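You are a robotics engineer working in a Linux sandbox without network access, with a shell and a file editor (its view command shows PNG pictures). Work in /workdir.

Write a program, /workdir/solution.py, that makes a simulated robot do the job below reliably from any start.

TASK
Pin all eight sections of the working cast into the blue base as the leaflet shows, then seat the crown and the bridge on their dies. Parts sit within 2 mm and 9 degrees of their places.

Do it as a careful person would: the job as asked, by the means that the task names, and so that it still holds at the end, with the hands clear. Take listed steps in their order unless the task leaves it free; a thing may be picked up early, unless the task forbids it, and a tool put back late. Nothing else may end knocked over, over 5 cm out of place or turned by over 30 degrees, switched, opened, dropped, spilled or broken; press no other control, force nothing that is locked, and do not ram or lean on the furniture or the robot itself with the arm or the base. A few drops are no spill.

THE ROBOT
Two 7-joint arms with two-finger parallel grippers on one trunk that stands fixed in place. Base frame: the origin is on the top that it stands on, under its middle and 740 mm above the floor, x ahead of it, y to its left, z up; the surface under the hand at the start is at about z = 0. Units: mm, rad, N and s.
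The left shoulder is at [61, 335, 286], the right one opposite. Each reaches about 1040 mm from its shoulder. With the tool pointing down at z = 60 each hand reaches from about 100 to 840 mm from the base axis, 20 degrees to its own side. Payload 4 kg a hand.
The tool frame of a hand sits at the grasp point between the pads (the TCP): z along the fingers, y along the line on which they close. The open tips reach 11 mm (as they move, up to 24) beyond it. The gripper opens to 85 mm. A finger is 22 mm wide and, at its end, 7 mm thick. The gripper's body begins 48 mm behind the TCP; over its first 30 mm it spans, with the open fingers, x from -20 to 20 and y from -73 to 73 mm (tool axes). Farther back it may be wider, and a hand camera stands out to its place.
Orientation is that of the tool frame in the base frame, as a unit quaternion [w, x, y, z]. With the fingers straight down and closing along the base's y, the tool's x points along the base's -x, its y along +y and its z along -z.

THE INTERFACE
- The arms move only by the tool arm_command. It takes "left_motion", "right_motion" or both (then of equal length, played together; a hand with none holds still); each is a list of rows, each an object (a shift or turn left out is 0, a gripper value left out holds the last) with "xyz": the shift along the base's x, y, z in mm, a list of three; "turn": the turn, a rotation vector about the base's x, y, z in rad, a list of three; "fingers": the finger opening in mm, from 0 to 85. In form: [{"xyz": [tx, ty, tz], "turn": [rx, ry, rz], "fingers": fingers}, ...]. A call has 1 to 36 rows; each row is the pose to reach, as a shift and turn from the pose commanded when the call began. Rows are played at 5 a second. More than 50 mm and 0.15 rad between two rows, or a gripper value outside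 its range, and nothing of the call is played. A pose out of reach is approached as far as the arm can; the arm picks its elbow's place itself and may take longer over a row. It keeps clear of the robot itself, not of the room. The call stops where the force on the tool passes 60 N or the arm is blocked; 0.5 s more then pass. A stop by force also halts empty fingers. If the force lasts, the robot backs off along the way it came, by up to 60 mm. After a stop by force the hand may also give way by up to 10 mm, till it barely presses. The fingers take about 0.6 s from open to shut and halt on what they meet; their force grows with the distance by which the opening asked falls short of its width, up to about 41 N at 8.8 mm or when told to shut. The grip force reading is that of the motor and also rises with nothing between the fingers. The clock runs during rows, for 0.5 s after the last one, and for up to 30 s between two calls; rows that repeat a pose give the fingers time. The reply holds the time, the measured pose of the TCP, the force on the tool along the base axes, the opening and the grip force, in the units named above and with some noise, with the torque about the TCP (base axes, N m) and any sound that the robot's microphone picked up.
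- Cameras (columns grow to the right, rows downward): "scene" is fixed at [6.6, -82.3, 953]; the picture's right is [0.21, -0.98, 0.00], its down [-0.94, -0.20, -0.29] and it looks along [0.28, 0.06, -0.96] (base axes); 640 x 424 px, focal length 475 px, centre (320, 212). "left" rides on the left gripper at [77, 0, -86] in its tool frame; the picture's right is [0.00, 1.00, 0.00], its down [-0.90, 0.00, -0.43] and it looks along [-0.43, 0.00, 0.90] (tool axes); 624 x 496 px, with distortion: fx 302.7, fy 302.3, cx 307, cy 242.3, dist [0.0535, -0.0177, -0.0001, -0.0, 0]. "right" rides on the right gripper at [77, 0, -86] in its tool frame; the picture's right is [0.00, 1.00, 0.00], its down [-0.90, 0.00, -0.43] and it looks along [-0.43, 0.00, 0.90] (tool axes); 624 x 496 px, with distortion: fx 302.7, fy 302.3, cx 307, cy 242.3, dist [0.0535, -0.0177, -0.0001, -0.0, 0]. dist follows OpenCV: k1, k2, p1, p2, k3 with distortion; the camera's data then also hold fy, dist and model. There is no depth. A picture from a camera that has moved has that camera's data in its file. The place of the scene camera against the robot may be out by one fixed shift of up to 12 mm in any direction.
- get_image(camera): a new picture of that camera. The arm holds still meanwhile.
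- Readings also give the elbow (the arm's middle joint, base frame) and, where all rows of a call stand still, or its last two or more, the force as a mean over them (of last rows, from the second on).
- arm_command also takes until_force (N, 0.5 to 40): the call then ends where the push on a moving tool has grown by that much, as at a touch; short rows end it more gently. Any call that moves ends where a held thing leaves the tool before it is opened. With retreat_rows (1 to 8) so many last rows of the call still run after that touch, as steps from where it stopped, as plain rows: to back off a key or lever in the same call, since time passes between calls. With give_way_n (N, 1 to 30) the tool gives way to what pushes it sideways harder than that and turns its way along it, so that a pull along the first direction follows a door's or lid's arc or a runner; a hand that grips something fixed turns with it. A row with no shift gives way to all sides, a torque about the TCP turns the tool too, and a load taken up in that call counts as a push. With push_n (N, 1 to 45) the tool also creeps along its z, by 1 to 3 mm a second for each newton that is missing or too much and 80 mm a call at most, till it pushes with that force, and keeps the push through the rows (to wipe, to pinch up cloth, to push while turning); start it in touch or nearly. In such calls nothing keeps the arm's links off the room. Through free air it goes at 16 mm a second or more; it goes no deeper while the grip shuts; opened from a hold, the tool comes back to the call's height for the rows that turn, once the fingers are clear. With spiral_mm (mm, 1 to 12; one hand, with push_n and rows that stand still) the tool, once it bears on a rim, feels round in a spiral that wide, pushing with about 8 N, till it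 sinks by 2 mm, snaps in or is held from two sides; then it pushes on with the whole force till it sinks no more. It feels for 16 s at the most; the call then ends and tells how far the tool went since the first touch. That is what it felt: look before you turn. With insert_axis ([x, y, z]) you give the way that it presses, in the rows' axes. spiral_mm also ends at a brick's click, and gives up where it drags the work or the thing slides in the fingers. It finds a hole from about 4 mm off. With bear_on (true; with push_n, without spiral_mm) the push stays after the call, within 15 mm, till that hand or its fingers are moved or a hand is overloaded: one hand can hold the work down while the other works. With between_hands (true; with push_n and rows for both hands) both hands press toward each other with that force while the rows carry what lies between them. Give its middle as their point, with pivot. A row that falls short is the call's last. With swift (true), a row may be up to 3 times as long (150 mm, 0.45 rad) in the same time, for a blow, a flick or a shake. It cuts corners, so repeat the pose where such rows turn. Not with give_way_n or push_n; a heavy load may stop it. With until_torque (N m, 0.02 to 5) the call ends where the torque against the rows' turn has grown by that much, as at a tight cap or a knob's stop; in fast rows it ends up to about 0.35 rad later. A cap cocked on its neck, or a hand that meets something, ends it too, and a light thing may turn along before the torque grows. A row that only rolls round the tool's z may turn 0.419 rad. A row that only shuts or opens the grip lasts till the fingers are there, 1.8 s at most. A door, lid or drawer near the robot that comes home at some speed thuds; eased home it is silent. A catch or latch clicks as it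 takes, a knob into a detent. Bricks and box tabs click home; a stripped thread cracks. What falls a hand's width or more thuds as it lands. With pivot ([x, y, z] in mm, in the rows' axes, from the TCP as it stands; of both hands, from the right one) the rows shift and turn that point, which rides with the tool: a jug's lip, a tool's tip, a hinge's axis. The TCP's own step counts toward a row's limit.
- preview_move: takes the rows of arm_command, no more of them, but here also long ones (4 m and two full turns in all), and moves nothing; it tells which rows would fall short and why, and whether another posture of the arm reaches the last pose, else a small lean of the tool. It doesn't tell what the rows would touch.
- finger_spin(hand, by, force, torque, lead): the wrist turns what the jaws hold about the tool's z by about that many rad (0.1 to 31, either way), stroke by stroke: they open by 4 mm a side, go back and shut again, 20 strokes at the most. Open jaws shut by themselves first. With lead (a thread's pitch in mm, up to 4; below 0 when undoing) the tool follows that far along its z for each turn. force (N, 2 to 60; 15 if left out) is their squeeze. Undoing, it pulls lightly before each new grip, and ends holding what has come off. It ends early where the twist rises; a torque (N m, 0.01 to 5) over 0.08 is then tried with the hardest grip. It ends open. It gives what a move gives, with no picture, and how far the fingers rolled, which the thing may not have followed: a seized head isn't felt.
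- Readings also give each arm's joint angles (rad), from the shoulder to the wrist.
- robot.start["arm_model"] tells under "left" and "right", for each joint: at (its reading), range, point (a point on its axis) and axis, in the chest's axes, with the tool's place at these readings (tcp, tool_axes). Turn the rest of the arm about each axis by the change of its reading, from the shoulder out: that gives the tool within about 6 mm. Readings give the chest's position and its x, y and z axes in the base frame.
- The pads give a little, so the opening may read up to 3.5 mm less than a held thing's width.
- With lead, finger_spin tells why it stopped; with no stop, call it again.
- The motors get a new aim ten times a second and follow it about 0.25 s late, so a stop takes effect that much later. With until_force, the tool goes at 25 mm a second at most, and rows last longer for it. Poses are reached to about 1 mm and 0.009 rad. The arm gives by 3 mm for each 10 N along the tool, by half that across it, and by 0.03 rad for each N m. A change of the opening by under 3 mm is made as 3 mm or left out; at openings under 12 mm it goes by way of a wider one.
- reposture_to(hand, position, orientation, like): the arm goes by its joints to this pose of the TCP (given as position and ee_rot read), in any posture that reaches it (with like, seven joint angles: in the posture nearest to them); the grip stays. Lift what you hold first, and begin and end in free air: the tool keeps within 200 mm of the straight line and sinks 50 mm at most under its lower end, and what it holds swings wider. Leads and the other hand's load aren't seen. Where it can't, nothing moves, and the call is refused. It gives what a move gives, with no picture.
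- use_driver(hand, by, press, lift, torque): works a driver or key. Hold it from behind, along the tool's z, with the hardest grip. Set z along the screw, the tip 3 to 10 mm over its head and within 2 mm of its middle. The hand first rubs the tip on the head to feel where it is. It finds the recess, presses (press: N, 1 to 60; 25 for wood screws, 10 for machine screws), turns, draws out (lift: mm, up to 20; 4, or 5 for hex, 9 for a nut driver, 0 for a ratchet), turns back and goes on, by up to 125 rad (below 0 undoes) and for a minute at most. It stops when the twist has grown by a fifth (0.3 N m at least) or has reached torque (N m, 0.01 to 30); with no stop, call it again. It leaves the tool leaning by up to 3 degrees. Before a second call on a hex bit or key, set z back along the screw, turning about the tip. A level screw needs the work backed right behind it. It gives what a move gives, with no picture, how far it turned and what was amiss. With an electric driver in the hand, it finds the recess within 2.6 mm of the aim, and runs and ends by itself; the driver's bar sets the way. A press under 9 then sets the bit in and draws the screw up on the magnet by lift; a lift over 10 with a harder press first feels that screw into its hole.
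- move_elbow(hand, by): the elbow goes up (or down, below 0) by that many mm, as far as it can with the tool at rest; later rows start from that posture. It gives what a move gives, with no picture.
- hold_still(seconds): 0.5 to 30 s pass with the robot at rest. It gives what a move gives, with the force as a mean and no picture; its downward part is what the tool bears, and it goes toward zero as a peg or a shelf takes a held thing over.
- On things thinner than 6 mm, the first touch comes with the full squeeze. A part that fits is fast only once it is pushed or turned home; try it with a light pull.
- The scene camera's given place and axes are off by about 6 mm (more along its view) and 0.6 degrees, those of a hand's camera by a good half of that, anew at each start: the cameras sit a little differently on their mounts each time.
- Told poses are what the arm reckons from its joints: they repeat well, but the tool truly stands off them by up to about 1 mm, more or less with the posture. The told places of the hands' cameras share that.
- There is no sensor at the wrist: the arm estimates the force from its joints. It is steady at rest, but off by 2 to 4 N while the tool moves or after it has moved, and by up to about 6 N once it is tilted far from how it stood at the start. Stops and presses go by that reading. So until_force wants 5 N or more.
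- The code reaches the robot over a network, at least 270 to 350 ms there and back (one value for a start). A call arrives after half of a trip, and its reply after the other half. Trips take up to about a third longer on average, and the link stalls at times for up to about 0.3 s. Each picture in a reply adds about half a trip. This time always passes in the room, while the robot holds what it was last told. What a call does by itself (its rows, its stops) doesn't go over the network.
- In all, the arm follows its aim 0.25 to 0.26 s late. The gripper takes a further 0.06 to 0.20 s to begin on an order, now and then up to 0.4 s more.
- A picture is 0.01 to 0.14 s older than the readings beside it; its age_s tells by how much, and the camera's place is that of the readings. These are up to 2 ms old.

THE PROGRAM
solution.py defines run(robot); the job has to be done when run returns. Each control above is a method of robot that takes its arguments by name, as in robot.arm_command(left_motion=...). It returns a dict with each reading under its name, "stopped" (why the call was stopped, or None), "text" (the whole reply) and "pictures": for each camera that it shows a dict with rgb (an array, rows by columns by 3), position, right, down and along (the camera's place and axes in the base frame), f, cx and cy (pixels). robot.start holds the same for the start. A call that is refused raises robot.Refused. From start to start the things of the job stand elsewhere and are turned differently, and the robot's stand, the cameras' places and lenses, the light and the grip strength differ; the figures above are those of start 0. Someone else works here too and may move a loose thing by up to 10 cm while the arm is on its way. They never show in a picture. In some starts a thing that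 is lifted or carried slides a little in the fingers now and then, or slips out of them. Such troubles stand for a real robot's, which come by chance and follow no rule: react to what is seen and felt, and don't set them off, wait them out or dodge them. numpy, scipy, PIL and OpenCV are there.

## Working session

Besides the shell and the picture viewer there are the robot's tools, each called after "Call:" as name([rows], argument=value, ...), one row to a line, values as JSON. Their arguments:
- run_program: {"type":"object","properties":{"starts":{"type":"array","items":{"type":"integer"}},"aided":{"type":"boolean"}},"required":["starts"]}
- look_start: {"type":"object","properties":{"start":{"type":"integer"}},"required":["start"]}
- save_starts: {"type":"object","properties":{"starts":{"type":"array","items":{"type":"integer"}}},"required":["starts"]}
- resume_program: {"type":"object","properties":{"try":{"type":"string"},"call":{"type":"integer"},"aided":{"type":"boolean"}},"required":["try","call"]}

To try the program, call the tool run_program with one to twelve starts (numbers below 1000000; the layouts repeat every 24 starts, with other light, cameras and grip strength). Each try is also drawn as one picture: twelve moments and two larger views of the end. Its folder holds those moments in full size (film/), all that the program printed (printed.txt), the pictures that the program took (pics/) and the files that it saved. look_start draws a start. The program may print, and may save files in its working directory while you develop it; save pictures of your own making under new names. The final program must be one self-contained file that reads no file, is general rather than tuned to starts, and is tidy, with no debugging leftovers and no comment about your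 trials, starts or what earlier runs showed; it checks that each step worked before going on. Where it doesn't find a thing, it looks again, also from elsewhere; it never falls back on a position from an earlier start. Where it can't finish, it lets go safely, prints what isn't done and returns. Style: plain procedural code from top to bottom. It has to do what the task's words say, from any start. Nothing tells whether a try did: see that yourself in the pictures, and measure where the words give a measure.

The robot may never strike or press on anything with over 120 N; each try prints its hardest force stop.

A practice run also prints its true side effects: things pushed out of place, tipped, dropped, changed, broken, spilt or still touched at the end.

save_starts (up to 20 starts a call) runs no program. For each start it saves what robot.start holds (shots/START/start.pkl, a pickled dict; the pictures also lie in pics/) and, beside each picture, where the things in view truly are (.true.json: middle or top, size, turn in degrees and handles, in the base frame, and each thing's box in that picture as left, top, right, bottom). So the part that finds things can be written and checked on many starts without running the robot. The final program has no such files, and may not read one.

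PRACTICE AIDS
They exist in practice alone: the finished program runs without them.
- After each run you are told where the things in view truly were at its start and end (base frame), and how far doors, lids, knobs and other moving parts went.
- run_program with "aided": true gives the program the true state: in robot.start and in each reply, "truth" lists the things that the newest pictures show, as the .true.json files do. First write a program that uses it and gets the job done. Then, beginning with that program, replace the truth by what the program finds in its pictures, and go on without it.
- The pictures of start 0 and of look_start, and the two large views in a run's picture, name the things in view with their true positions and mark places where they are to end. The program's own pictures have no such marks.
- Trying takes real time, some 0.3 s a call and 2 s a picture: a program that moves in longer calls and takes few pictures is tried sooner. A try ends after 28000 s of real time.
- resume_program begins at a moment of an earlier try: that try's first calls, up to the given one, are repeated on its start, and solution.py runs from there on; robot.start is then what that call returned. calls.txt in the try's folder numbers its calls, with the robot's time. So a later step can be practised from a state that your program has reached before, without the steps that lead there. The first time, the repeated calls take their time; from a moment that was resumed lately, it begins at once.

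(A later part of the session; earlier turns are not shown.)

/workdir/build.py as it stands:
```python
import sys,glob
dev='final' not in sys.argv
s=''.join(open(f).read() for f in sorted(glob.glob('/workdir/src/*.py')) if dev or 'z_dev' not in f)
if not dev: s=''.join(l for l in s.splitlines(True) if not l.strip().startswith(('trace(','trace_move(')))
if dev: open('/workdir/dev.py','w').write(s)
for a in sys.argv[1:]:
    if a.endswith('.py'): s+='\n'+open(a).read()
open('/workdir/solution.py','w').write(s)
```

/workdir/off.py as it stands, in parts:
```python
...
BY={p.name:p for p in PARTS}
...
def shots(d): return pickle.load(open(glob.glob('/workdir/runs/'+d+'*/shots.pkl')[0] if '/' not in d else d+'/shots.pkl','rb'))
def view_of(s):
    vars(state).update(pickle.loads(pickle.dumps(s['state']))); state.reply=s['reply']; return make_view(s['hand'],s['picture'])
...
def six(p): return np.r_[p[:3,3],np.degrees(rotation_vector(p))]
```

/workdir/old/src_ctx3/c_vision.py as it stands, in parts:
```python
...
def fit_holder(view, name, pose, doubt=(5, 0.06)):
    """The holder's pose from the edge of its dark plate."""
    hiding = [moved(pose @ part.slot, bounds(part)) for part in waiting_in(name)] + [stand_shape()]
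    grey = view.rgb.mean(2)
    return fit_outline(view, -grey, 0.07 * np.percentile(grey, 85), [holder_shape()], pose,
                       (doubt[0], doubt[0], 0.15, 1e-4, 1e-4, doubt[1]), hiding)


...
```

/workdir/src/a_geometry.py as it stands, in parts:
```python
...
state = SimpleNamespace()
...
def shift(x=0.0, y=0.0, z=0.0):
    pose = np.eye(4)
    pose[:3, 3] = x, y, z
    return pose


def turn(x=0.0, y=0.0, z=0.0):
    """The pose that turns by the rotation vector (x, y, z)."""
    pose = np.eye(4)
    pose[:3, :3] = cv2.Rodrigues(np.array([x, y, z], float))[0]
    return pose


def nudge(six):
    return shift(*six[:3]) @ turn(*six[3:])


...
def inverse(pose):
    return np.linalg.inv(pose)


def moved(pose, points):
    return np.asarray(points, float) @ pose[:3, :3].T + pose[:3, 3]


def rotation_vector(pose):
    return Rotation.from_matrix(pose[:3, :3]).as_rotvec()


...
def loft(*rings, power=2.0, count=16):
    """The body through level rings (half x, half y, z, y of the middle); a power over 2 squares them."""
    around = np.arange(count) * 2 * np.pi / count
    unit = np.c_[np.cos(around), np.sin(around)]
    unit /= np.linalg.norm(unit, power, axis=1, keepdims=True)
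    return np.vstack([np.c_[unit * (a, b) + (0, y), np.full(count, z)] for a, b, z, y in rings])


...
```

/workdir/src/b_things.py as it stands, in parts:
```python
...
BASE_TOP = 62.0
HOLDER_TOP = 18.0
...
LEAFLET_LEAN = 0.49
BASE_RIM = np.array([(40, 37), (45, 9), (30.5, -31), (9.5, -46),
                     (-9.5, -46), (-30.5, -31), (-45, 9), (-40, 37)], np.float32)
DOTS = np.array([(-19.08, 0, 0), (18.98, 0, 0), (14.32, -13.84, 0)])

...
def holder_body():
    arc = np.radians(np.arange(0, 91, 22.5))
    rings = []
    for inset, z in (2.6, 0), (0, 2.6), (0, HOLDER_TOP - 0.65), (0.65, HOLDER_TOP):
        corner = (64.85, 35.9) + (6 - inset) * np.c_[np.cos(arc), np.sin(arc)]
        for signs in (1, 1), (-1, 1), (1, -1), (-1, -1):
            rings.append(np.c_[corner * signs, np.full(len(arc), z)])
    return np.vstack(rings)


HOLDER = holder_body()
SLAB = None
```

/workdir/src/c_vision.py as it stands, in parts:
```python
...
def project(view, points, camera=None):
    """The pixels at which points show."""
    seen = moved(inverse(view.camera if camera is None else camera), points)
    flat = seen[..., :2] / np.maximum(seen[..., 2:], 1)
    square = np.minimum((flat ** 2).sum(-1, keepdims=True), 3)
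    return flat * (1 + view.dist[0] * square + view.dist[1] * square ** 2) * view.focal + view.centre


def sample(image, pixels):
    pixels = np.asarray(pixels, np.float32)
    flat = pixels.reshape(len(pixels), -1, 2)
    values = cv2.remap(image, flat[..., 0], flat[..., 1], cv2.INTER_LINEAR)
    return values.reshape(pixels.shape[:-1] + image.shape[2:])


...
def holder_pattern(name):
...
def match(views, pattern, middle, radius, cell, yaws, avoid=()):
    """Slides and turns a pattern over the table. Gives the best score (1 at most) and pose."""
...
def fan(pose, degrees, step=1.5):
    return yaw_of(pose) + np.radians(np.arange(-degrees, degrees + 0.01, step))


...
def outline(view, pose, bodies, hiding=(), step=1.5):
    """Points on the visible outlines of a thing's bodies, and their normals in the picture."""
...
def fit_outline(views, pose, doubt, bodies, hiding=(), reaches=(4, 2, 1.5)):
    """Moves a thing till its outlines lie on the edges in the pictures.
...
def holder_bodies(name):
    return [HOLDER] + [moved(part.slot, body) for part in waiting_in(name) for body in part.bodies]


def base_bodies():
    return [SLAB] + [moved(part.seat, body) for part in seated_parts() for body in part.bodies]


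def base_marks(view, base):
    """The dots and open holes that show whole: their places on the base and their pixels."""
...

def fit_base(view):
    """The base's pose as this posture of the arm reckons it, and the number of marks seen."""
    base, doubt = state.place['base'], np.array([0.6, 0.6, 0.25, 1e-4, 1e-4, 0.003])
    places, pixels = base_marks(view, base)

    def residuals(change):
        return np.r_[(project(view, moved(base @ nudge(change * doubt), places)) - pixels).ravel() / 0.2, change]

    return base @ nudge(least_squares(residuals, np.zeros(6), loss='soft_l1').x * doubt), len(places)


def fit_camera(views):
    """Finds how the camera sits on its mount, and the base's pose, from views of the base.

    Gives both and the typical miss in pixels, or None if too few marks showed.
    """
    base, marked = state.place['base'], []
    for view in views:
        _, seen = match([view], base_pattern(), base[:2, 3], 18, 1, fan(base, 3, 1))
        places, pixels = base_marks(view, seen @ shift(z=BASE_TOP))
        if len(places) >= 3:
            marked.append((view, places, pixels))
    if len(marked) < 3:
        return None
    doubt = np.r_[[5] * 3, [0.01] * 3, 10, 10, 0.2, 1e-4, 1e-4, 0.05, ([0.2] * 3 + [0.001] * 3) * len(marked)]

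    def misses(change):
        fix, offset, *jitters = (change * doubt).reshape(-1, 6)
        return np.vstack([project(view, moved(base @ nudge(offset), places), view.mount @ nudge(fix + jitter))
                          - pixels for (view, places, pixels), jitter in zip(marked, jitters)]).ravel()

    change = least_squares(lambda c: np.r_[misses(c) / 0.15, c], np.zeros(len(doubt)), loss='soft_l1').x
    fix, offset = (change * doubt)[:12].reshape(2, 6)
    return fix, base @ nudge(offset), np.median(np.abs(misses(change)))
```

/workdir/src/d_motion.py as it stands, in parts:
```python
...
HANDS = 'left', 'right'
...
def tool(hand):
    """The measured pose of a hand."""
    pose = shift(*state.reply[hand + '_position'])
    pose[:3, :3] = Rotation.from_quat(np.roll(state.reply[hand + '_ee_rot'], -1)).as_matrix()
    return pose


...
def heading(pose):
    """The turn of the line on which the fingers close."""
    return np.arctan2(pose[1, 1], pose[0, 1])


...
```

View /workdir/v/a.png

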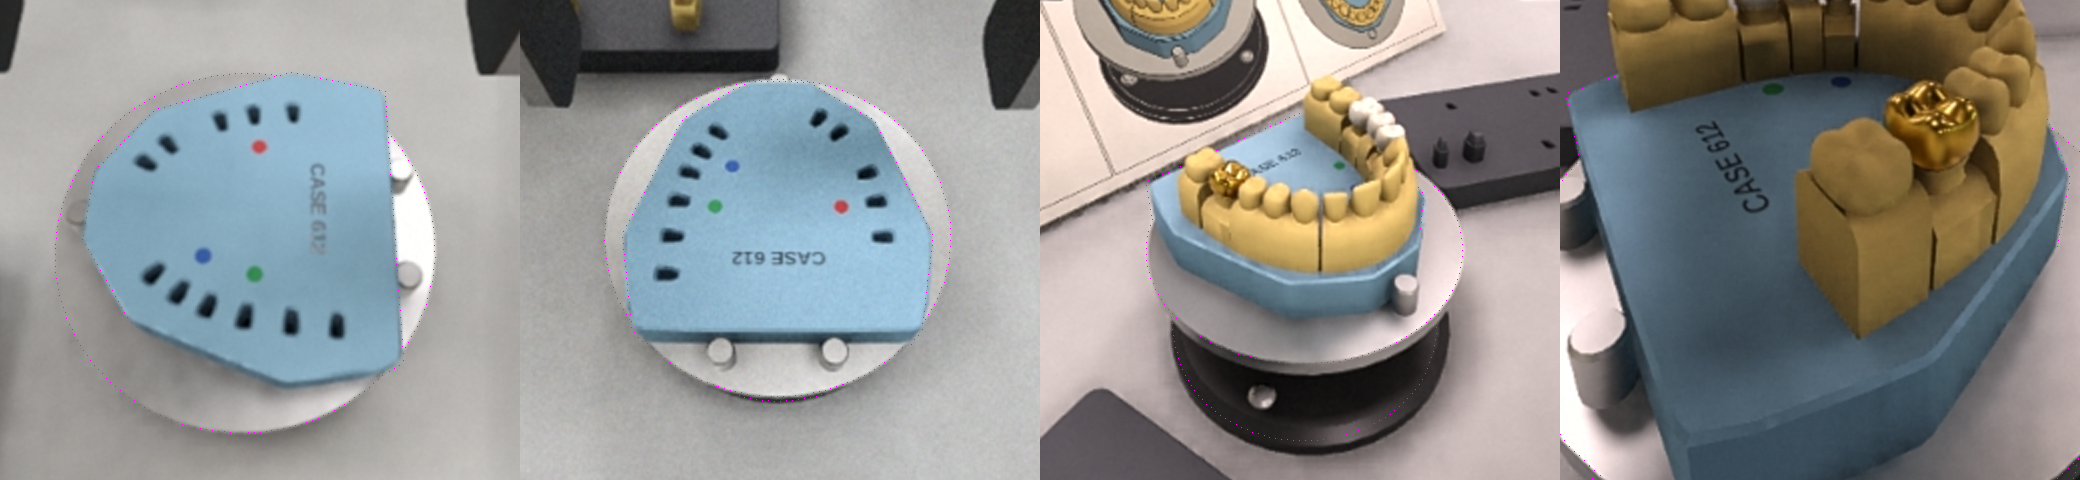

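```bash
cd /workdir && python - <<'E'
s=open('src/b_things.py').read()
s=s.replace('''BASE_RIM = np.array([(40, 37), (45, 9), (30.5, -31), (9.5, -46),
                     (-9.5, -46), (-30.5, -31), (-45, 9), (-40, 37)], np.float32)
''','''BASE_RIM = np.array([(39.85, 37.65), (45.95, 9.05), (31.1, -31.65), (10.15, -46.55),
                     (-10.15, -46.55), (-31.1, -31.65), (-45.95, 9.05), (-39.85, 37.65)], np.float32)
''')
s=s.replace("SLAB = None\n",'''SLAB = np.vstack([np.c_[BASE_RIM * size, np.full(8, z)] for size, z in ((0.985, -0.02), (1, -0.7), (1, -16.2))])
STAND = [loft((radius, radius, top, -3.4), (radius, radius, bottom, -3.4), count=32)
         for radius, top, bottom in ((56.3, -16.2, -22), (28, -22, -50), (56, -50, -BASE_TOP))]
''')
s=s.replace("(0, HOLDER_TOP - 0.65), (0.65, HOLDER_TOP):","(0, HOLDER_TOP - 0.65), (0.65, HOLDER_TOP - 0.02):")
open('src/b_things.py','w').write(s)
s=open('src/c_vision.py').read()
a=s.index('def fit_base(view)'); b=s.index('def fit_camera')
s=s[:a]+'''def fit_holder(view, name, pose, doubt):
    """A holder's pose from the outlines of its plate and its parts, and the share of them that fits."""
    hiding = [moved(state.place['base'], body) for body in base_bodies() + STAND]
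    return fit_outline([view], pose, (doubt, doubt, 1, 1e-4, 1e-4, doubt / 70), holder_bodies(name), hiding)


def fit_base(view, base, hiding=()):
    """The base's pose as this posture of the arm reckons it, and the share of its outlines that fits."""
    base, share = fit_outline([view], base, (0.6, 0.6, 0.3, 1e-4, 1e-4, 0.004), base_bodies(), hiding)
    places, pixels = base_marks(view, base)
    doubt = np.array([0.08, 0.08, 0.05, 1e-4, 1e-4, 0.001])

    def residuals(change):
        return np.r_[(project(view, moved(base @ nudge(change * doubt), places)) - pixels).ravel() / 0.2, change]

    return base @ nudge(least_squares(residuals, np.zeros(6), loss='soft_l1').x * doubt), share


def contrast(view, poses, bodies, hiding=()):
    """For poses that are turned alike: how well a thing's outlines there part different colours."""
    points, normals = outline(view, poses[len(poses) // 2], bodies, hiding)
    if len(points) < 8:
        return np.zeros(len(poses))
    pixels = project(view, np.array([moved(pose, points) for pose in poses]))
    step = np.diff([np.log(sample(view.rgb, pixels + side * normals) + 12) for side in (-1, 1)], axis=0)[0]
    light = step.mean(2)
    return np.minimum(np.linalg.norm(step - light[..., None], axis=2) / 0.15 + np.abs(light) / 0.6, 1).mean(1)


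'''+s[b:]
open('src/c_vision.py','w').write(s)
E
python build.py
cat > t12.py <<'E'
from off import *
import time
R={}
for d in '015_start30','015_start32','015_start34','015_start37','015_start25','015_start38':
    A=shots(d); print(d)
    for i,s in enumerate(A):
        if s['by']=='pick' and A[i-1]['by']=='sight_holder':
            p=BY[s['part']]; t0=time.time()
            v=view_of(A[i-2]); H0,sh0=fit_holder(v,p.holder,state.place[p.holder],5)
            v=view_of(A[i-1]); old=s['state']['place'][p.holder]; H,sh=fit_holder(v,p.holder,H0,1); t1=time.time()
            v=view_of(s); held=inverse(v.tool)@H@p.slot
            h=A[i+2]
            if h['by']!='insert' or h['part']!=p.name: continue
            v=view_of(h); 
            F,fs=fit_outline([v],v.tool@held,(1,.5 if 'inc' in p.name else .01,.001,1e-4,.03,.02 if 'inc' in p.name else 1e-4),p.bodies+p.pins,reaches=(2.5,1.5))
            e=inverse(v.tool)@F; d_=np.r_[(e-held)[:3,3],np.degrees(rotation_vector(e@inverse(held)))]
            hid=[moved(F,b) for b in p.bodies]; b0=state.base[h['hand']]
            b1,bs=fit_outline([v],b0,(0.6,0.6,0.3,1e-4,1e-4,0.004),base_bodies(),hid); b2,_=fit_base(v,b0,hid)
            R.setdefault(p.name,[]).append(np.r_[d_,(inverse(v.tool)@H)[1,3]*0+held[1,3],e[1,3],H[2,3]])
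            if d in('015_start30','015_start37'): print(f'{p.name[:7]:7s} H',six(inverse(old)@H)[[0,1,2,5]],f'{sh0:.2f} {sh:.2f}','held',d_[[0,1,4,5]],f'{fs:.2f} base',six(inverse(b0)@b1)[:3],six(inverse(b1)@b2)[:3],f'{bs:.2f}',len(base_marks(v,b2)[0]),f'{t1-t0:.1f}')
for k,r in R.items(): r=np.array(r); print(k[:7],'dx',r[:,0],'dth',r[:,4],'Hz',r[:,-1].mean().round(2))
print(np.array(R['incisor section']))
E
python t12.py
```

```text
015_start30
two-mol H [-7.6   0.05  0.66  0.04] 0.38 0.27 held [-0.59  0.    0.71  0.  ] 0.11 base [-0.39 -0.23 -0.04] [ 0.12  0.16 -0.04] 0.54 4 0.3
single  H [-4.08 -3.39 -0.35  3.55] 0.20 0.24 held [ 0.13 -0.01  0.31 -0.  ] 0.20 base [-0.04  0.19  0.05] [ 0.01 -0.04  0.01] 0.80 11 0.3
three-t H [ 0.15 -0.13  0.67 -0.18] 0.83 0.70 held [-0.08 -0.    0.63 -0.  ] 0.37 base [ 0.07 -0.06  0.2 ] [0.07 0.06 0.01] 0.63 6 0.2
incisor H [ 0.39 -0.17 -0.07  0.05] 0.81 0.80 held [-0.08  0.66  0.02  1.05] 0.51 base [0.12 0.16 0.08] [ 0.04 -0.03 -0.  ] 0.71 6 0.2
blue di H [ 0.1   0.06 -0.06  0.03] 0.79 0.77 held [ 0.3   0.   -1.39 -0.01] 0.61 base [0.25 0.14 0.1 ] [ 0.04  0.04 -0.01] 0.71 3 0.2
toothle H [ 0.25 -0.08 -0.07 -0.02] 0.92 0.88 held [ 0.56 -0.   -0.41  0.  ] 0.47 base [ 0.01 -0.02  0.06] [-0.   -0.01  0.  ] 0.70 1 0.2
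green d H [-0.58 -0.11 -0.21  0.01] 0.81 0.75 held [-0.13  0.    0.22  0.  ] 0.41 base [-0.12 -0.25  0.06] [ 0.  0. -0.] 0.56 0 0.2
red die H [ 0.1   0.06 -0.16 -0.01] 0.92 0.92 held [-0.65 -0.    0.24  0.  ] 0.59 base [ 0.22 -0.26  0.1 ] [0.   0.05 0.01] 0.60 1 0.1
bridge  H [ 0.01 -0.05 -0.18 -0.02] 0.97 0.97 held [-0.46 -0.    0.94 -0.01] 0.52 base [-0.04 -0.07 -0.04] [-0.  0.  0.] 0.64 0 0.1
crown   H [-0.11  0.04 -0.21 -0.01] 0.92 0.87 held [ 0.58 -0.   -0.59  0.  ] 0.92 base [ 0.38 -0.28  0.19] [-0.  0.  0.] 0.64 0 0.1
015_start32
015_start34
015_start37
two-mol H [ 0.76 -8.5   0.53 -0.09] 0.23 0.15 held [-0.12 -0.    0.1  -0.  ] 0.13 base [-0.46 -0.42  0.07] [ 0.22  0.12 -0.03] 0.51 4 0.2
single  H [ 0.65 -7.57  0.04 -0.16] 0.24 0.24 held [-0.24 -0.   -0.02 -0.  ] 0.17 base [0.14 0.16 0.31] [-0.12 -0.11 -0.01] 0.81 11 0.2
three-t H [ 0.2  -0.04  0.76 -0.15] 0.82 0.74 held [ 0.11  0.    0.25 -0.  ] 0.50 base [0.18 0.35 0.23] [-0.11 -0.14 -0.01] 0.62 6 0.1
incisor H [ 0.23 -0.18  0.07  0.04] 0.81 0.84 held [0.03 1.02 0.   2.06] 0.56 base [0.4  0.55 0.17] [-0.16 -0.25  0.01] 0.68 5 0.2
blue di H [0.06 0.08 0.03 0.03] 0.84 0.70 held [-0.85 -0.   -0.13 -0.  ] 0.60 base [0.48 0.12 0.26] [-0.04 -0.03  0.02] 0.68 3 0.2
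toothle H [ 0.16  0.08 -0.18 -0.25] 0.93 0.92 held [ 0.15  0.    0.98 -0.  ] 0.44 base [ 0.01 -0.03  0.35] [-0.03  0.05 -0.  ] 0.62 1 0.2
green d H [ 0.09 -0.09 -0.11  0.04] 0.84 0.81 held [-0.09  0.    0.21  0.  ] 0.46 base [-0.37 -0.    0.01] [-0.  0.  0.] 0.63 0 0.2
red die H [ 0.08  0.04 -0.15  0.01] 0.92 0.93 held [ 0.95  0.   -0.05  0.  ] 0.73 base [-0.11 -0.43  0.2 ] [0. 0. 0.] 0.60 0 0.2
bridge  H [ 0.39 -0.08  0.19 -0.04] 0.91 0.80 held [-0.19 -0.    0.09 -0.  ] 0.64 base [-0.21  0.25  0.17] [ 0. -0.  0.] 0.61 0 0.1
crown   H [-0.06  0.06 -0.1  -0.01] 0.91 0.85 held [-0.06 -0.    0.03  0.  ] 0.88 base [0.33 0.09 0.49] [ 0.01 -0.01  0.  ] 0.67 1 0.1
015_start25
015_start38
two-mol dx [-0.59 -0.06  0.04 -0.12  1.02] dth [ 0.71  0.45 -0.11  0.1  -1.12] Hz 0.81
single  dx [ 0.13 -0.31 -0.73 -0.24  0.55] dth [ 0.31  0.84  0.69 -0.02  0.15] Hz 0.39
three-t dx [-0.08 -0.06  1.14  0.11  0.32] dth [ 0.63 -0.47 -1.87  0.25 -0.07] Hz 0.9
incisor dx [-0.08 -0.54  0.57  0.03 -0.28  0.26] dth [ 0.02 -0.69 -0.73  0.   -0.09 -0.05] Hz 0.71
blue di dx [ 0.3  -0.16  0.39 -0.85  0.19 -0.01] dth [-1.39 -0.29 -0.64 -0.13 -0.97 -0.46] Hz 0.8
toothle dx [0.56 0.52 0.39 0.15] dth [-0.41  0.03 -0.79  0.98] Hz 0.7
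green d dx [-0.13 -0.25  0.   -0.09 -0.72] dth [ 0.22 -0.06  0.19  0.21  0.25] Hz 0.96
red die dx [-0.65 -0.66 -0.39  0.95  0.33 -0.19] dth [ 0.24  0.52  0.11 -0.05 -0.17 -0.06] Hz 0.86
bridge dx [-0.46 -0.4  -0.11 -0.19  0.47 -0.14] dth [ 0.94  0.69 -0.07  0.09 -0.5   0.12] Hz 0.98
crown dx [ 0.58  0.05 -0.41 -0.06 -0.05 -0.09] dth [-0.59 -0.1   0.34  0.03  0.02  0.06] Hz 0.84
[[-0.08  0.66  0.01  0.15  0.02  1.05 -4.74 -4.08  0.33]
 [-0.54  1.17  0.    0.   -0.69  0.09 -4.98 -3.81  0.63]
 [ 0.57 -0.97 -0.08  0.08 -0.73  0.56  4.81  3.85  1.02]
 [ 0.03  1.02 -0.    0.    0.    2.06 -4.92 -3.9   0.83]
 [-0.28 -0.55 -0.    0.   -0.09  1.23  4.8   4.25  0.9 ]
 [ 0.26  0.74  0.   -0.   -0.05  1.1  -4.56 -3.82  0.52]]
```

```bash
cd /workdir && cat > t12.py <<'E'
from off import *
import time,re
R={}
for d in '015_start30','015_start32','015_start34','015_start37','015_start25','015_start38':
    A=shots(d); log=open('runs/'+d+'/log.txt').read()
    for i,s in enumerate(A):
        if s['by']=='pick' and A[i-1]['by']=='sight_holder':
            p=BY[s['part']]; t0=time.time()
            v=view_of(A[i-2]); sc,H0=match([v],holder_pattern(p.holder),state.place[p.holder][:2,3],20,1.5,fan(state.place[p.holder],6)); H0,sh0=fit_holder(v,p.holder,H0,3)
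            v=view_of(A[i-1]); old=s['state']['place'][p.holder]; H,sh=fit_holder(v,p.holder,H0,1); t1=time.time()
            v=view_of(s); held=inverse(v.tool)@H@p.slot
            h=A[i+2]
            if h['by']!='insert' or h['part']!=p.name: continue
            out=[]
            for hh in s,A[i+1],h:
                v=view_of(hh); 
                F,fs=fit_outline([v],v.tool@held,(1,.5 if 'inc' in p.name else .01,.001,1e-4,.01,.02 if 'inc' in p.name else 1e-4),p.bodies+p.pins,reaches=(2.5,1.5))
                e=inverse(v.tool)@F; out.append((e-held)[0,3])
            hid=[moved(F,b) for b in p.bodies]; b2,_=fit_base(v,state.base[h['hand']],hid)
            left=re.findall('LEFT '+p.name+r' (\S+) (\S+) (\S+)',log)
            # where the first try really went, in the part's frame
            view_of(h); bo,_=fit_base(v,state.base[h['hand']],hid)
            err=six(inverse(h['held'])@e)
            R.setdefault(p.name,[]).append(f"{d[-2:]} {h['hand'][0]} flip {held[0,0]:4.1f} m{sc:.2f} {sh0:.2f} {sh:.2f} dx {np.array(out)} real-vs-used(part frame) {err[[0,1,2,4]]} {' '.join(l[0]+':'+l[2] for l in left)}")
for k,r in R.items(): print(k); print('\n'.join('   '+x for x in r))
E
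python t12.py
```

```text
two-molar section
   30 l flip  1.0 m0.75 0.84 0.80 dx [-0.28  0.33  0.08] real-vs-used(part frame) [ 0.61 -0.04  0.45 -0.13] 0:0.2
   32 l flip  1.0 m0.75 0.82 0.74 dx [-0.07 -0.18 -0.89] real-vs-used(part frame) [-0.78 -0.45  0.65  0.08] 0:0.3
   34 r flip  1.0 m0.77 0.81 0.76 dx [-0.21 -0.25  0.05] real-vs-used(part frame) [0.62 0.09 0.55 0.02] 0:0.1
   37 r flip  1.0 m0.76 0.85 0.80 dx [-0.14  0.68 -0.09] real-vs-used(part frame) [ 0.7   0.2   0.59 -0.05] 0:0.3
   25 l flip  1.0 m0.73 0.87 0.83 dx [0.15 0.24 1.13] real-vs-used(part frame) [ 1.69 -0.01  0.44  0.05] 0:0.4
single molar section
   30 l flip  1.0 m0.67 0.79 0.74 dx [-0.25 -0.32 -0.94] real-vs-used(part frame) [-0.1  -0.16  0.42  0.07] 0:0.1
   32 l flip  1.0 m0.72 0.81 0.74 dx [ 0.05 -0.04 -0.57] real-vs-used(part frame) [ 0.05 -0.29  0.27 -0.03] 0:0.2
   34 r flip -1.0 m0.72 0.71 0.63 dx [ 0.25  0.38 -0.83] real-vs-used(part frame) [ 0.73 -0.67  0.56  0.01] 0:11.2 0.8:11.3 -0.8:0.3
   37 l flip  1.0 m0.70 0.80 0.81 dx [-0.47 -0.49 -0.23] real-vs-used(part frame) [ 0.61 -0.52  0.6  -0.15] 0:0.1
   38 l flip  1.0 m0.75 0.81 0.75 dx [-0.24  0.23  0.54] real-vs-used(part frame) [ 1.35 -0.25  0.36 -0.03] 0:11.2 0.8:11.2 -0.8:0.3
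three-tooth section
   30 l flip  0.9 m0.58 0.83 0.70 dx [ 0.04 -0.27 -0.19] real-vs-used(part frame) [-0.14 -0.57  0.67 -0.2 ] 0:0.7
   32 l flip  1.0 m0.73 0.87 0.80 dx [-0.2  -0.52  0.  ] real-vs-used(part frame) [ 0.46 -0.75  0.46  0.15] 0:0.4
   34 r flip  1.0 m0.77 0.84 0.75 dx [0.02 0.27 1.32] real-vs-used(part frame) [ 2.03 -1.39  0.17 -0.07] 0:11.1 0.8:10.9 -0.8:0.1
   37 l flip  0.9 m0.67 0.83 0.74 dx [-0.47 -0.39  0.04] real-vs-used(part frame) [ 0.18 -0.71  0.75  0.02] 0:2.8
   25 r flip -1.0 m0.69 0.81 0.80 dx [ 0.21 -0.09  0.35] real-vs-used(part frame) [-0.19 -0.8  -0.23 -0.18] 0:11.1 0.8:11.0 -0.8:11.0 0:11.0 0:10.9
incisor section
   30 l flip  1.0 m0.73 0.81 0.80 dx [ 0.07 -0.   -0.02] real-vs-used(part frame) [ 0.39 -1.45 -0.07 -0.23] 0:-0.2
   32 l flip  1.0 m0.73 0.76 0.76 dx [ 0.45  0.04 -0.46] real-vs-used(part frame) [-0.16 -1.69 -0.01  0.05] 0:2.0
   34 r flip -1.0 m0.77 0.76 0.77 dx [0.55 0.92 0.68] real-vs-used(part frame) [-1.07 -1.67  0.18 -0.42] 0:5.5 0.8:0.6
   37 l flip  1.0 m0.73 0.81 0.84 dx [0.15 0.06 0.06] real-vs-used(part frame) [ 0.3  -1.61  0.07 -0.09] 0:10.9 0.8:0.8
   25 r flip -1.0 m0.71 0.70 0.70 dx [ 0.28  0.01 -0.27] real-vs-used(part frame) [ 0.05 -1.24  0.29  0.04] 0:0.7
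   38 l flip  1.0 m0.75 0.78 0.76 dx [ 0.47 -0.03  0.26] real-vs-used(part frame) [ 0.54 -1.68  0.03  0.1 ] 0:0.1
blue die
   30 l flip  1.0 m0.73 0.79 0.77 dx [ 0.1  -0.14  0.7 ] real-vs-used(part frame) [ 0.79  0.07 -0.07  0.34] 0:0.8
   32 l flip  1.0 m0.72 0.86 0.84 dx [-0.19 -0.11 -0.11] real-vs-used(part frame) [ 0.    0.19 -0.26  0.08] 0:1.2
   34 l flip  1.0 m0.73 0.83 0.81 dx [0.2  0.26 0.37] real-vs-used(part frame) [ 0.49 -0.19 -0.26  0.11] 0:1.1
   37 l flip  1.0 m0.69 0.84 0.70 dx [-0.29 -0.25 -0.83] real-vs-used(part frame) [-0.78 -0.13  0.03 -0.01] 0:15.5 0.8:14.4 -0.8:14.8 0:14.5 0:14.5
   25 r flip -1.0 m0.67 0.76 0.72 dx [-0.25 -0.06  0.25] real-vs-used(part frame) [-0.46 -0.15 -0.4  -0.08] 0:7.6 0.8:8.0 -0.8:8.1 0:8.0 0:8.2
   38 l flip  1.0 m0.73 0.85 0.83 dx [0.16 0.11 0.08] real-vs-used(part frame) [ 0.19 -0.2  -0.1   0.14] 0:1.0
toothless section
   30 l flip  1.0 m0.71 0.92 0.88 dx [-0.04  0.16 -0.26] real-vs-used(part frame) [-0.02 -0.39 -0.07 -0.13] 0:9.5 0.8:8.5 -0.8:8.1 0:8.1 0:9.6
   32 l flip  1.0 m0.77 0.92 0.87 dx [-0.2   0.41  0.51] real-vs-used(part frame) [ 0.7   0.2  -0.18 -0.11] 0:12.0 0.8:8.5 -0.8:8.4 0:8.0 0:10.0
   34 l flip  1.0 m0.78 0.92 0.94 dx [-0.14  0.01  0.29] real-vs-used(part frame) [ 0.38 -0.58 -0.04  0.17] 0:14.1 0.8:14.9 -0.8:14.3 0:13.9 0:15.7
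   37 l flip  1.0 m0.75 0.93 0.92 dx [ 0.01 -0.44 -0.14] real-vs-used(part frame) [-0.08 -0.23 -0.18 -0.09] 0:4.4 0.8:4.5 -0.8:4.3 0:4.3 0:4.3
green die
   30 r flip -1.0 m0.65 0.81 0.75 dx [-0.37 -0.04 -0.14] real-vs-used(part frame) [-0.43 -0.22 -0.21  0.05] 0:7.5
   32 l flip  1.0 m0.63 0.83 0.79 dx [ 0.38  0.47 -0.23] real-vs-used(part frame) [-0.17 -0.43 -0.16 -0.15] 0:7.6
   34 l flip  1.0 m0.63 0.82 0.81 dx [ 0.34  0.36 -0.01] real-vs-used(part frame) [ 0.07 -0.27 -0.22 -0.14] 0:7.0
   37 l flip  1.0 m0.64 0.84 0.81 dx [ 0.05  0.22 -0.11] real-vs-used(part frame) [-0.   -0.26 -0.12 -0.28] 0:16.2 0.8:7.4
   38 l flip  1.0 m0.68 0.85 0.79 dx [-0.27 -0.11 -0.74] real-vs-used(part frame) [-0.69 -0.16 -0.22 -0.06] 0:1.0
red die
   30 l flip  1.0 m0.79 0.92 0.92 dx [ 0.28 -0.16 -0.66] real-vs-used(part frame) [-0.56  0.27 -0.16  0.17] 0:15.9 0.8:7.0
   32 l flip -1.0 m0.76 0.91 0.83 dx [-0.26  0.27 -0.71] real-vs-used(part frame) [ 0.26  0.43 -0.17  0.26] 0:8.4 0.8:7.1
   34 l flip  1.0 m0.82 0.91 0.94 dx [ 0.41  0.33 -0.4 ] real-vs-used(part frame) [-0.34 -0.65 -0.19 -0.07] 0:7.4
   37 l flip  1.0 m0.79 0.92 0.93 dx [ 0.18 -0.07  0.94] real-vs-used(part frame) [ 1.03 -0.27 -0.16 -0.04] 0:7.2
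   25 r flip -1.0 m0.74 0.90 0.78 dx [0.21 0.15 0.34] real-vs-used(part frame) [-0.67  0.08 -0.25 -0.2 ] 0:0.7
   38 l flip -1.0 m0.71 0.82 0.79 dx [-0.02 -0.06 -0.19] real-vs-used(part frame) [-0.23  0.27  0.14  0.09] 0:6.9
bridge
   30 l flip  1.0 m0.68 0.97 0.97 dx [-0.9  -0.61 -0.44] real-vs-used(part frame) [-0.44 -0.22  0.32 -0.25] 0:1.1
   32 l flip  1.0 m0.67 0.95 0.93 dx [-0.04 -0.22 -0.59] real-vs-used(part frame) [-0.52  0.2   0.39  0.01] 0:1.6
   34 l flip  1.0 m0.81 0.95 0.96 dx [ 0.2   0.49 -0.09] real-vs-used(part frame) [ 0.02 -0.48  0.39  0.03] 0:1.4
   37 l flip  1.0 m0.74 0.92 0.80 dx [-0.37 -0.17 -0.21] real-vs-used(part frame) [ 0.16 -0.28  0.69  0.09] 0:1.9
   25 r flip -1.0 m0.73 0.86 0.80 dx [-0.2  -0.15  0.63] real-vs-used(part frame) [-1.17 -0.15  0.16 -0.32] 0:0.9
   38 l flip  1.0 m0.75 0.80 0.82 dx [ 0.08  0.2  -0.18] real-vs-used(part frame) [-0.25 -0.54  0.36 -0.07] 0:1.1
crown
   30 l flip -1.0 m0.80 0.92 0.87 dx [0.88 0.47 0.69] real-vs-used(part frame) [-0.8   0.19  0.29  0.01] 0:1.2
   32 l flip  1.0 m0.76 0.90 0.81 dx [ 0.26 -0.1   0.06] real-vs-used(part frame) [ 0.42 -0.31  0.02 -0.08] 0:1.5
   34 l flip  1.0 m0.78 0.91 0.83 dx [-0.01  0.28 -0.5 ] real-vs-used(part frame) [-0.1   0.24  0.32  0.02] 0:1.8
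   37 l flip -1.0 m0.76 0.91 0.85 dx [ 0.99  0.77 -0.07] real-vs-used(part frame) [ 0.01 -0.64  0.4   0.06] 0:1.9
   25 r flip -1.0 m0.70 0.78 0.72 dx [ 0.35  0.09 -0.06] real-vs-used(part frame) [ 0.01  0.26  0.54 -0.05] 0:1.0
   38 l flip  1.0 m0.80 0.90 0.82 dx [-0.42 -0.67 -0.11] real-vs-used(part frame) [ 0.31  0.28  0.18 -0.01] 0:1.4
```

```bash
cd /workdir && python - <<'E'
from off import *
for d in '015_start30','015_start34':
    A=shots(d); R={}
    for i,s in enumerate(A):
        state.reply=s['reply']; p=s['picture']; m=shift(*p['position']); m[:3,:3]=Rotation.from_matrix(np.array([p['right'],p['down'],p['along']]).T).as_matrix()
        R.setdefault((s['hand'],s['by'],A[i-1]['by']),[]).append(six(inverse(tool(s['hand']))@m@inverse(turn(y=-.4444)@turn(z=np.pi/2))))
    for k,r in R.items(): print(k,len(r),np.mean(r,0),np.std(r,0))
print({k:v for k,v in s['picture'].items() if k!='rgb'}); print(s['reply']['text'])
E
```

```text
('left', 'survey', 'run') 1 [ 76.56  -0.33 -86.01   0.05   0.04   0.09] [0. 0. 0. 0. 0. 0.]
('left', 'survey', 'survey') 1 [ 76.62  -0.53 -86.06  -0.06  -0.12   0.05] [0. 0. 0. 0. 0. 0.]
('right', 'survey', 'survey') 2 [ 77.36   0.92 -85.38   0.02  -0.09   0.03] [0.08 0.12 0.11 0.03 0.01 0.01]
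('right', 'calibrate', 'survey') 1 [ 75.73   0.89 -85.29   0.1   -0.04   0.14] [0. 0. 0. 0. 0. 0.]
('right', 'calibrate', 'calibrate') 4 [ 76.84   0.13 -85.87   0.02  -0.04   0.07] [0.8  0.88 0.12 0.06 0.04 0.03]
('left', 'calibrate', 'calibrate') 5 [ 76.63   0.   -86.19   0.    -0.04   0.04] [0.32 0.36 0.13 0.05 0.09 0.01]
('left', 'sight_holder', 'calibrate') 1 [ 76.98  -0.18 -86.31   0.     0.01   0.11] [0. 0. 0. 0. 0. 0.]
('left', 'sight_holder', 'sight_holder') 10 [ 77.11  -0.27 -86.25   0.02   0.04   0.04] [0.27 0.23 0.23 0.04 0.07 0.05]
('left', 'pick', 'sight_holder') 9 [ 77.16  -0.22 -86.12   0.01  -0.01   0.05] [0.29 0.29 0.19 0.05 0.04 0.03]
('left', 'pick', 'pick') 9 [ 77.07  -0.12 -86.06   0.01   0.     0.07] [0.3  0.15 0.12 0.04 0.02 0.04]
('left', 'insert', 'pick') 9 [ 77.06  -0.01 -86.22  -0.    -0.02   0.05] [0.34 0.5  0.17 0.04 0.03 0.05]
('left', 'insert', 'insert') 18 [ 77.01  -0.   -86.1   -0.    -0.01   0.08] [0.33 0.46 0.21 0.04 0.04 0.04]
('left', 'sight_holder', 'insert') 8 [ 77.05  -0.26 -86.09  -0.01  -0.     0.05] [0.44 0.41 0.21 0.04 0.07 0.03]
('right', 'sight_holder', 'insert') 1 [ 77.32  -1.35 -86.12  -0.12  -0.01  -0.01] [0. 0. 0. 0. 0. 0.]
('right', 'sight_holder', 'sight_holder') 1 [ 77.6   -0.86 -85.9    0.02   0.01   0.02] [0. 0. 0. 0. 0. 0.]
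('right', 'pick', 'sight_holder') 1 [ 77.37  -0.5  -86.2    0.02  -0.01   0.02] [0. 0. 0. 0. 0. 0.]
('right', 'pick', 'pick') 1 [ 77.57  -1.1  -86.12  -0.13   0.02   0.03] [0. 0. 0. 0. 0. 0.]
('right', 'insert', 'pick') 1 [ 77.35   1.11 -85.88   0.08  -0.03   0.09] [0. 0. 0. 0. 0. 0.]
('right', 'insert', 'insert') 2 [ 77.57   0.99 -85.8    0.04  -0.03   0.06] [0.11 0.27 0.12 0.08 0.03 0.04]
('left', 'run', 'insert') 1 [ 77.06   0.73 -85.68  -0.03  -0.05   0.08] [0. 0. 0. 0. 0. 0.]
('left', 'survey', 'run') 1 [ 76.5   -0.3  -86.2    0.07  -0.05   0.04] [0. 0. 0. 0. 0. 0.]
('left', 'survey', 'survey') 1 [ 76.48  -0.52 -85.99  -0.03  -0.04   0.03] [0. 0. 0. 0. 0. 0.]
('right', 'survey', 'survey') 2 [ 77.55   1.23 -85.52   0.02  -0.08   0.09] [0.02 0.02 0.12 0.01 0.01 0.03]
('left', 'calibrate', 'survey') 1 [ 76.26   0.44 -86.19   0.01   0.04   0.04] [0. 0. 0. 0. 0. 0.]
('left', 'calibrate', 'calibrate') 4 [ 76.71  -0.04 -86.39  -0.    -0.04   0.03] [0.54 0.43 0.15 0.04 0.05 0.04]
('right', 'calibrate', 'calibrate') 5 [ 76.77   0.44 -85.72   0.01  -0.03   0.05] [0.75 0.61 0.18 0.04 0.04 0.05]
('right', 'sight_holder', 'calibrate') 1 [ 75.64   0.29 -85.8   -0.01  -0.02   0.12] [0. 0. 0. 0. 0. 0.]
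('right', 'sight_holder', 'sight_holder') 4 [ 76.83  -0.05 -86.    -0.02  -0.01   0.12] [1.13 0.32 0.24 0.02 0.05 0.04]
('right', 'pick', 'sight_holder') 4 [ 76.87  -0.02 -85.83  -0.    -0.05   0.08] [1.08 0.34 0.16 0.02 0.05 0.03]
('right', 'pick', 'pick') 4 [ 76.95   0.05 -85.66   0.02  -0.07   0.06] [1.21 0.5  0.06 0.03 0.05 0.04]
('right', 'insert', 'pick') 4 [ 76.9   -0.11 -85.97   0.03  -0.02   0.09] [0.81 0.93 0.12 0.05 0.03 0.06]
('right', 'insert', 'insert') 8 [ 76.76  -0.07 -85.76   0.09  -0.02   0.06] [0.78 0.85 0.22 0.15 0.06 0.1 ]
('right', 'sight_holder', 'insert') 3 [ 77.08  -0.11 -85.78   0.01  -0.05   0.08] [0.99 0.32 0.14 0.06 0.05 0.05]
('left', 'sight_holder', 'insert') 6 [ 77.16  -0.12 -86.06  -0.02  -0.04   0.05] [0.14 0.08 0.18 0.05 0.04 0.04]
('left', 'sight_holder', 'sight_holder') 6 [ 77.21  -0.21 -86.22  -0.05  -0.03   0.05] [0.15 0.22 0.36 0.05 0.05 0.04]
('left', 'pick', 'sight_holder') 6 [ 77.28  -0.11 -86.06  -0.04  -0.04   0.05] [0.17 0.09 0.18 0.06 0.09 0.03]
('left', 'pick', 'pick') 6 [ 77.37  -0.25 -85.99  -0.03  -0.04   0.05] [0.12 0.14 0.24 0.04 0.05 0.02]
('left', 'insert', 'pick') 6 [ 77.04   0.07 -86.17  -0.03  -0.03   0.09] [0.29 0.37 0.21 0.06 0.04 0.04]
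('left', 'insert', 'insert') 12 [ 77.01   0.09 -85.95  -0.02  -0.04   0.05] [0.43 0.41 0.26 0.03 0.06 0.05]
('left', 'run', 'insert') 1 [ 76.58  -0.2  -86.29   0.03  -0.04   0.09] [0. 0. 0. 0. 0. 0.]
{'position': array([ 176.3, -183.4,  329.3]), 'right': array([-0.17,  0.99, -0.  ]), 'down': array([0.89, 0.16, 0.43]), 'along': array([ 0.42,  0.07, -0.9 ]), 'f': 302.7, 'cx': 307.0, 'cy': 242.3, 'fy': 302.3, 'dist': array([ 0.05, -0.02, -0.  , -0.  ,  0.  ]), 'model': 'radial', 'age_s': 0.043}
clock: 527.6
left_position: [251.7, -170.1, 243.0]
left_ee_rot: [0.0, -0.087, 0.996, -0.001]
left_force: [1.0, 0.3, 0.2]
left_ft_torque: [0.13, 0.32, 0.1]
left_finger_gap: 85.1
left_grasp_force: 0.2
left_joint angles: [0.915, 0.648, -0.543, 1.244, 0.326, 1.333, 1.525]
left_elbow: [218.0, 135.0, 624.1]
right_position: [279.9, -659.5, 380.0]
right_ee_rot: [-0.002, 0.001, 1.0, -0.001]
right_force: [0.2, 0.3, 1.8]
right_ft_torque: [-0.04, -0.11, 0.05]
right_finger_gap: 25.3
right_grasp_force: 0.1
right_joint angles: [-0.944, 0.195, 0.049, 1.403, -0.007, 1.543, -2.152]
right_elbow: [104.1, -399.9, 698.0]
left joints allow a turn about the tool's z of: [1.92, -5.411]
chest position: [-0.1, 0.2, 285.9]
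chest axes: [[1.0, 0.0, 0.0], [0.0, 1.0, 0.0], [0.0, 0.0, 1.0]]
```

```bash
cd /workdir && python - <<'E'
from off import *
for d in '015_start30','015_start34','015_start25','016_start0':
    A=shots(d)
    for hand in HANDS:
        X=[];Y=[];J=[]
        for s in A:
            if s['hand']!=hand: continue
            state.reply=s['reply']; T=tool(hand); X.append(np.c_[T[:3,:3],np.eye(3)]); Y.append(s['picture']['position']-T[:3,3]); J.append(T)
        X=np.array(X);Y=np.array(Y); D=Y-X[:,:,:3]@[77,0,-86]
        x=np.linalg.lstsq(np.vstack([X.reshape(-1,6),np.eye(6)[:3]*.5]),np.r_[D.ravel(),0,0,0],rcond=None)[0]
        print(d,hand,len(X),'tool',x[:3],'base',x[3:],'res',(D-X@x).std(0))
        if d=='015_start34' and hand=='right':
            for T,dd in list(zip(J,D))[::2]: print('   ',T[:3,3].round(),round(np.degrees(heading(T))),dd)
E
grep -m3 -A12 get_image runs/015_start34/calls.txt | head -20
```

```text
015_start30 left 72 tool [-0.2  -0.01 -0.1 ] base [ 0.29 -0.44  0.03] res [0.16 0.19 0.2 ]
015_start30 right 14 tool [-0.26  0.02 -0.01] base [-0.73  0.96 -0.18] res [0.21 0.2  0.26]
015_start34 left 50 tool [-0.24  0.02 -0.05] base [ 0.34 -0.44  0.07] res [0.16 0.16 0.25]
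015_start34 right 35 tool [-0.15  0.11  0.03] base [-0.63  0.95 -0.2 ] res [0.21 0.19 0.2 ]
    [ 251. -170.  420.] 90 [-0.57  1.24 -0.35]
    [ 253. -200.  245.] 150 [-0.57  1.05 -0.54]
    [ 254. -200.  135.] -120 [-0.91  0.89 -0.39]
    [ 254. -201.  135.] 90 [-0.3   0.77 -0.2 ]
    [ 281. -447.   80.] -158 [-0.96  1.1  -0.1 ]
    [ 281. -447.   60.] -158 [-0.66  1.19 -0.4 ]
    [ 268. -232.   88.] -94 [-0.93  0.98 -0.5 ]
    [242. -85. 144.] 20 [-0.59  0.45 -0.41]
    [242. -83.  44.] 19 [-0.62  0.75 -0.41]
    [ 262. -169.  120.] -87 [-0.9   1.15 -0.14]
    [ 262. -168.  128.] -86 [-0.81  0.4  -0.14]
    [ 243. -486.   80.] -158 [-0.41  1.12 -0.09]
    [ 245. -485.   61.] -158 [-1.21  0.78 -0.37]
    [ 235. -176.   89.] 119 [-0.44  1.16 -0.31]
    [218. -32. 145.] 19 [-0.53  0.78 -0.22]
    [218. -33.  46.] 19 [-0.63  0.78 -0.32]
    [ 217. -200.  121.] 10 [-0.39  1.04 -0.31]
    [ 217. -200.  130.] 9 [-0.16  0.89 -0.67]
015_start25 left 14 tool [-0.26 -0.07  0.09] base [0.03 0.58 0.28] res [0.13 0.21 0.2 ]
015_start25 right 52 tool [-0.22  0.04 -0.11] base [-0.41 -0.99 -0.32] res [0.19 0.18 0.28]
016_start0 left 19 tool [-0.32  0.03 -0.11] base [ 0.46 -0.14  0.18] res [0.29 0.22 0.22]
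016_start0 right 33 tool [-0.19 -0.04  0.12] base [-0.74  0.38  0.16] res [0.2  0.22 0.27]
3 4.2 s get_image
4 6.1 s arm_command
5 6.4 s get_image
6 21.9 s reposture_to
7 23.0 s arm_command
8 23.3 s get_image
9 25.2 s arm_command
10 25.5 s get_image
11 52.0 s reposture_to
12 68.5 s reposture_to
13 70.4 s arm_command
14 70.7 s get_image
15 71.3 s preview_move
16 73.6 s arm_command
17 74.1 s get_image
18 74.6 s preview_move
19 78.5 s arm_command
20 78.8 s get_image
```

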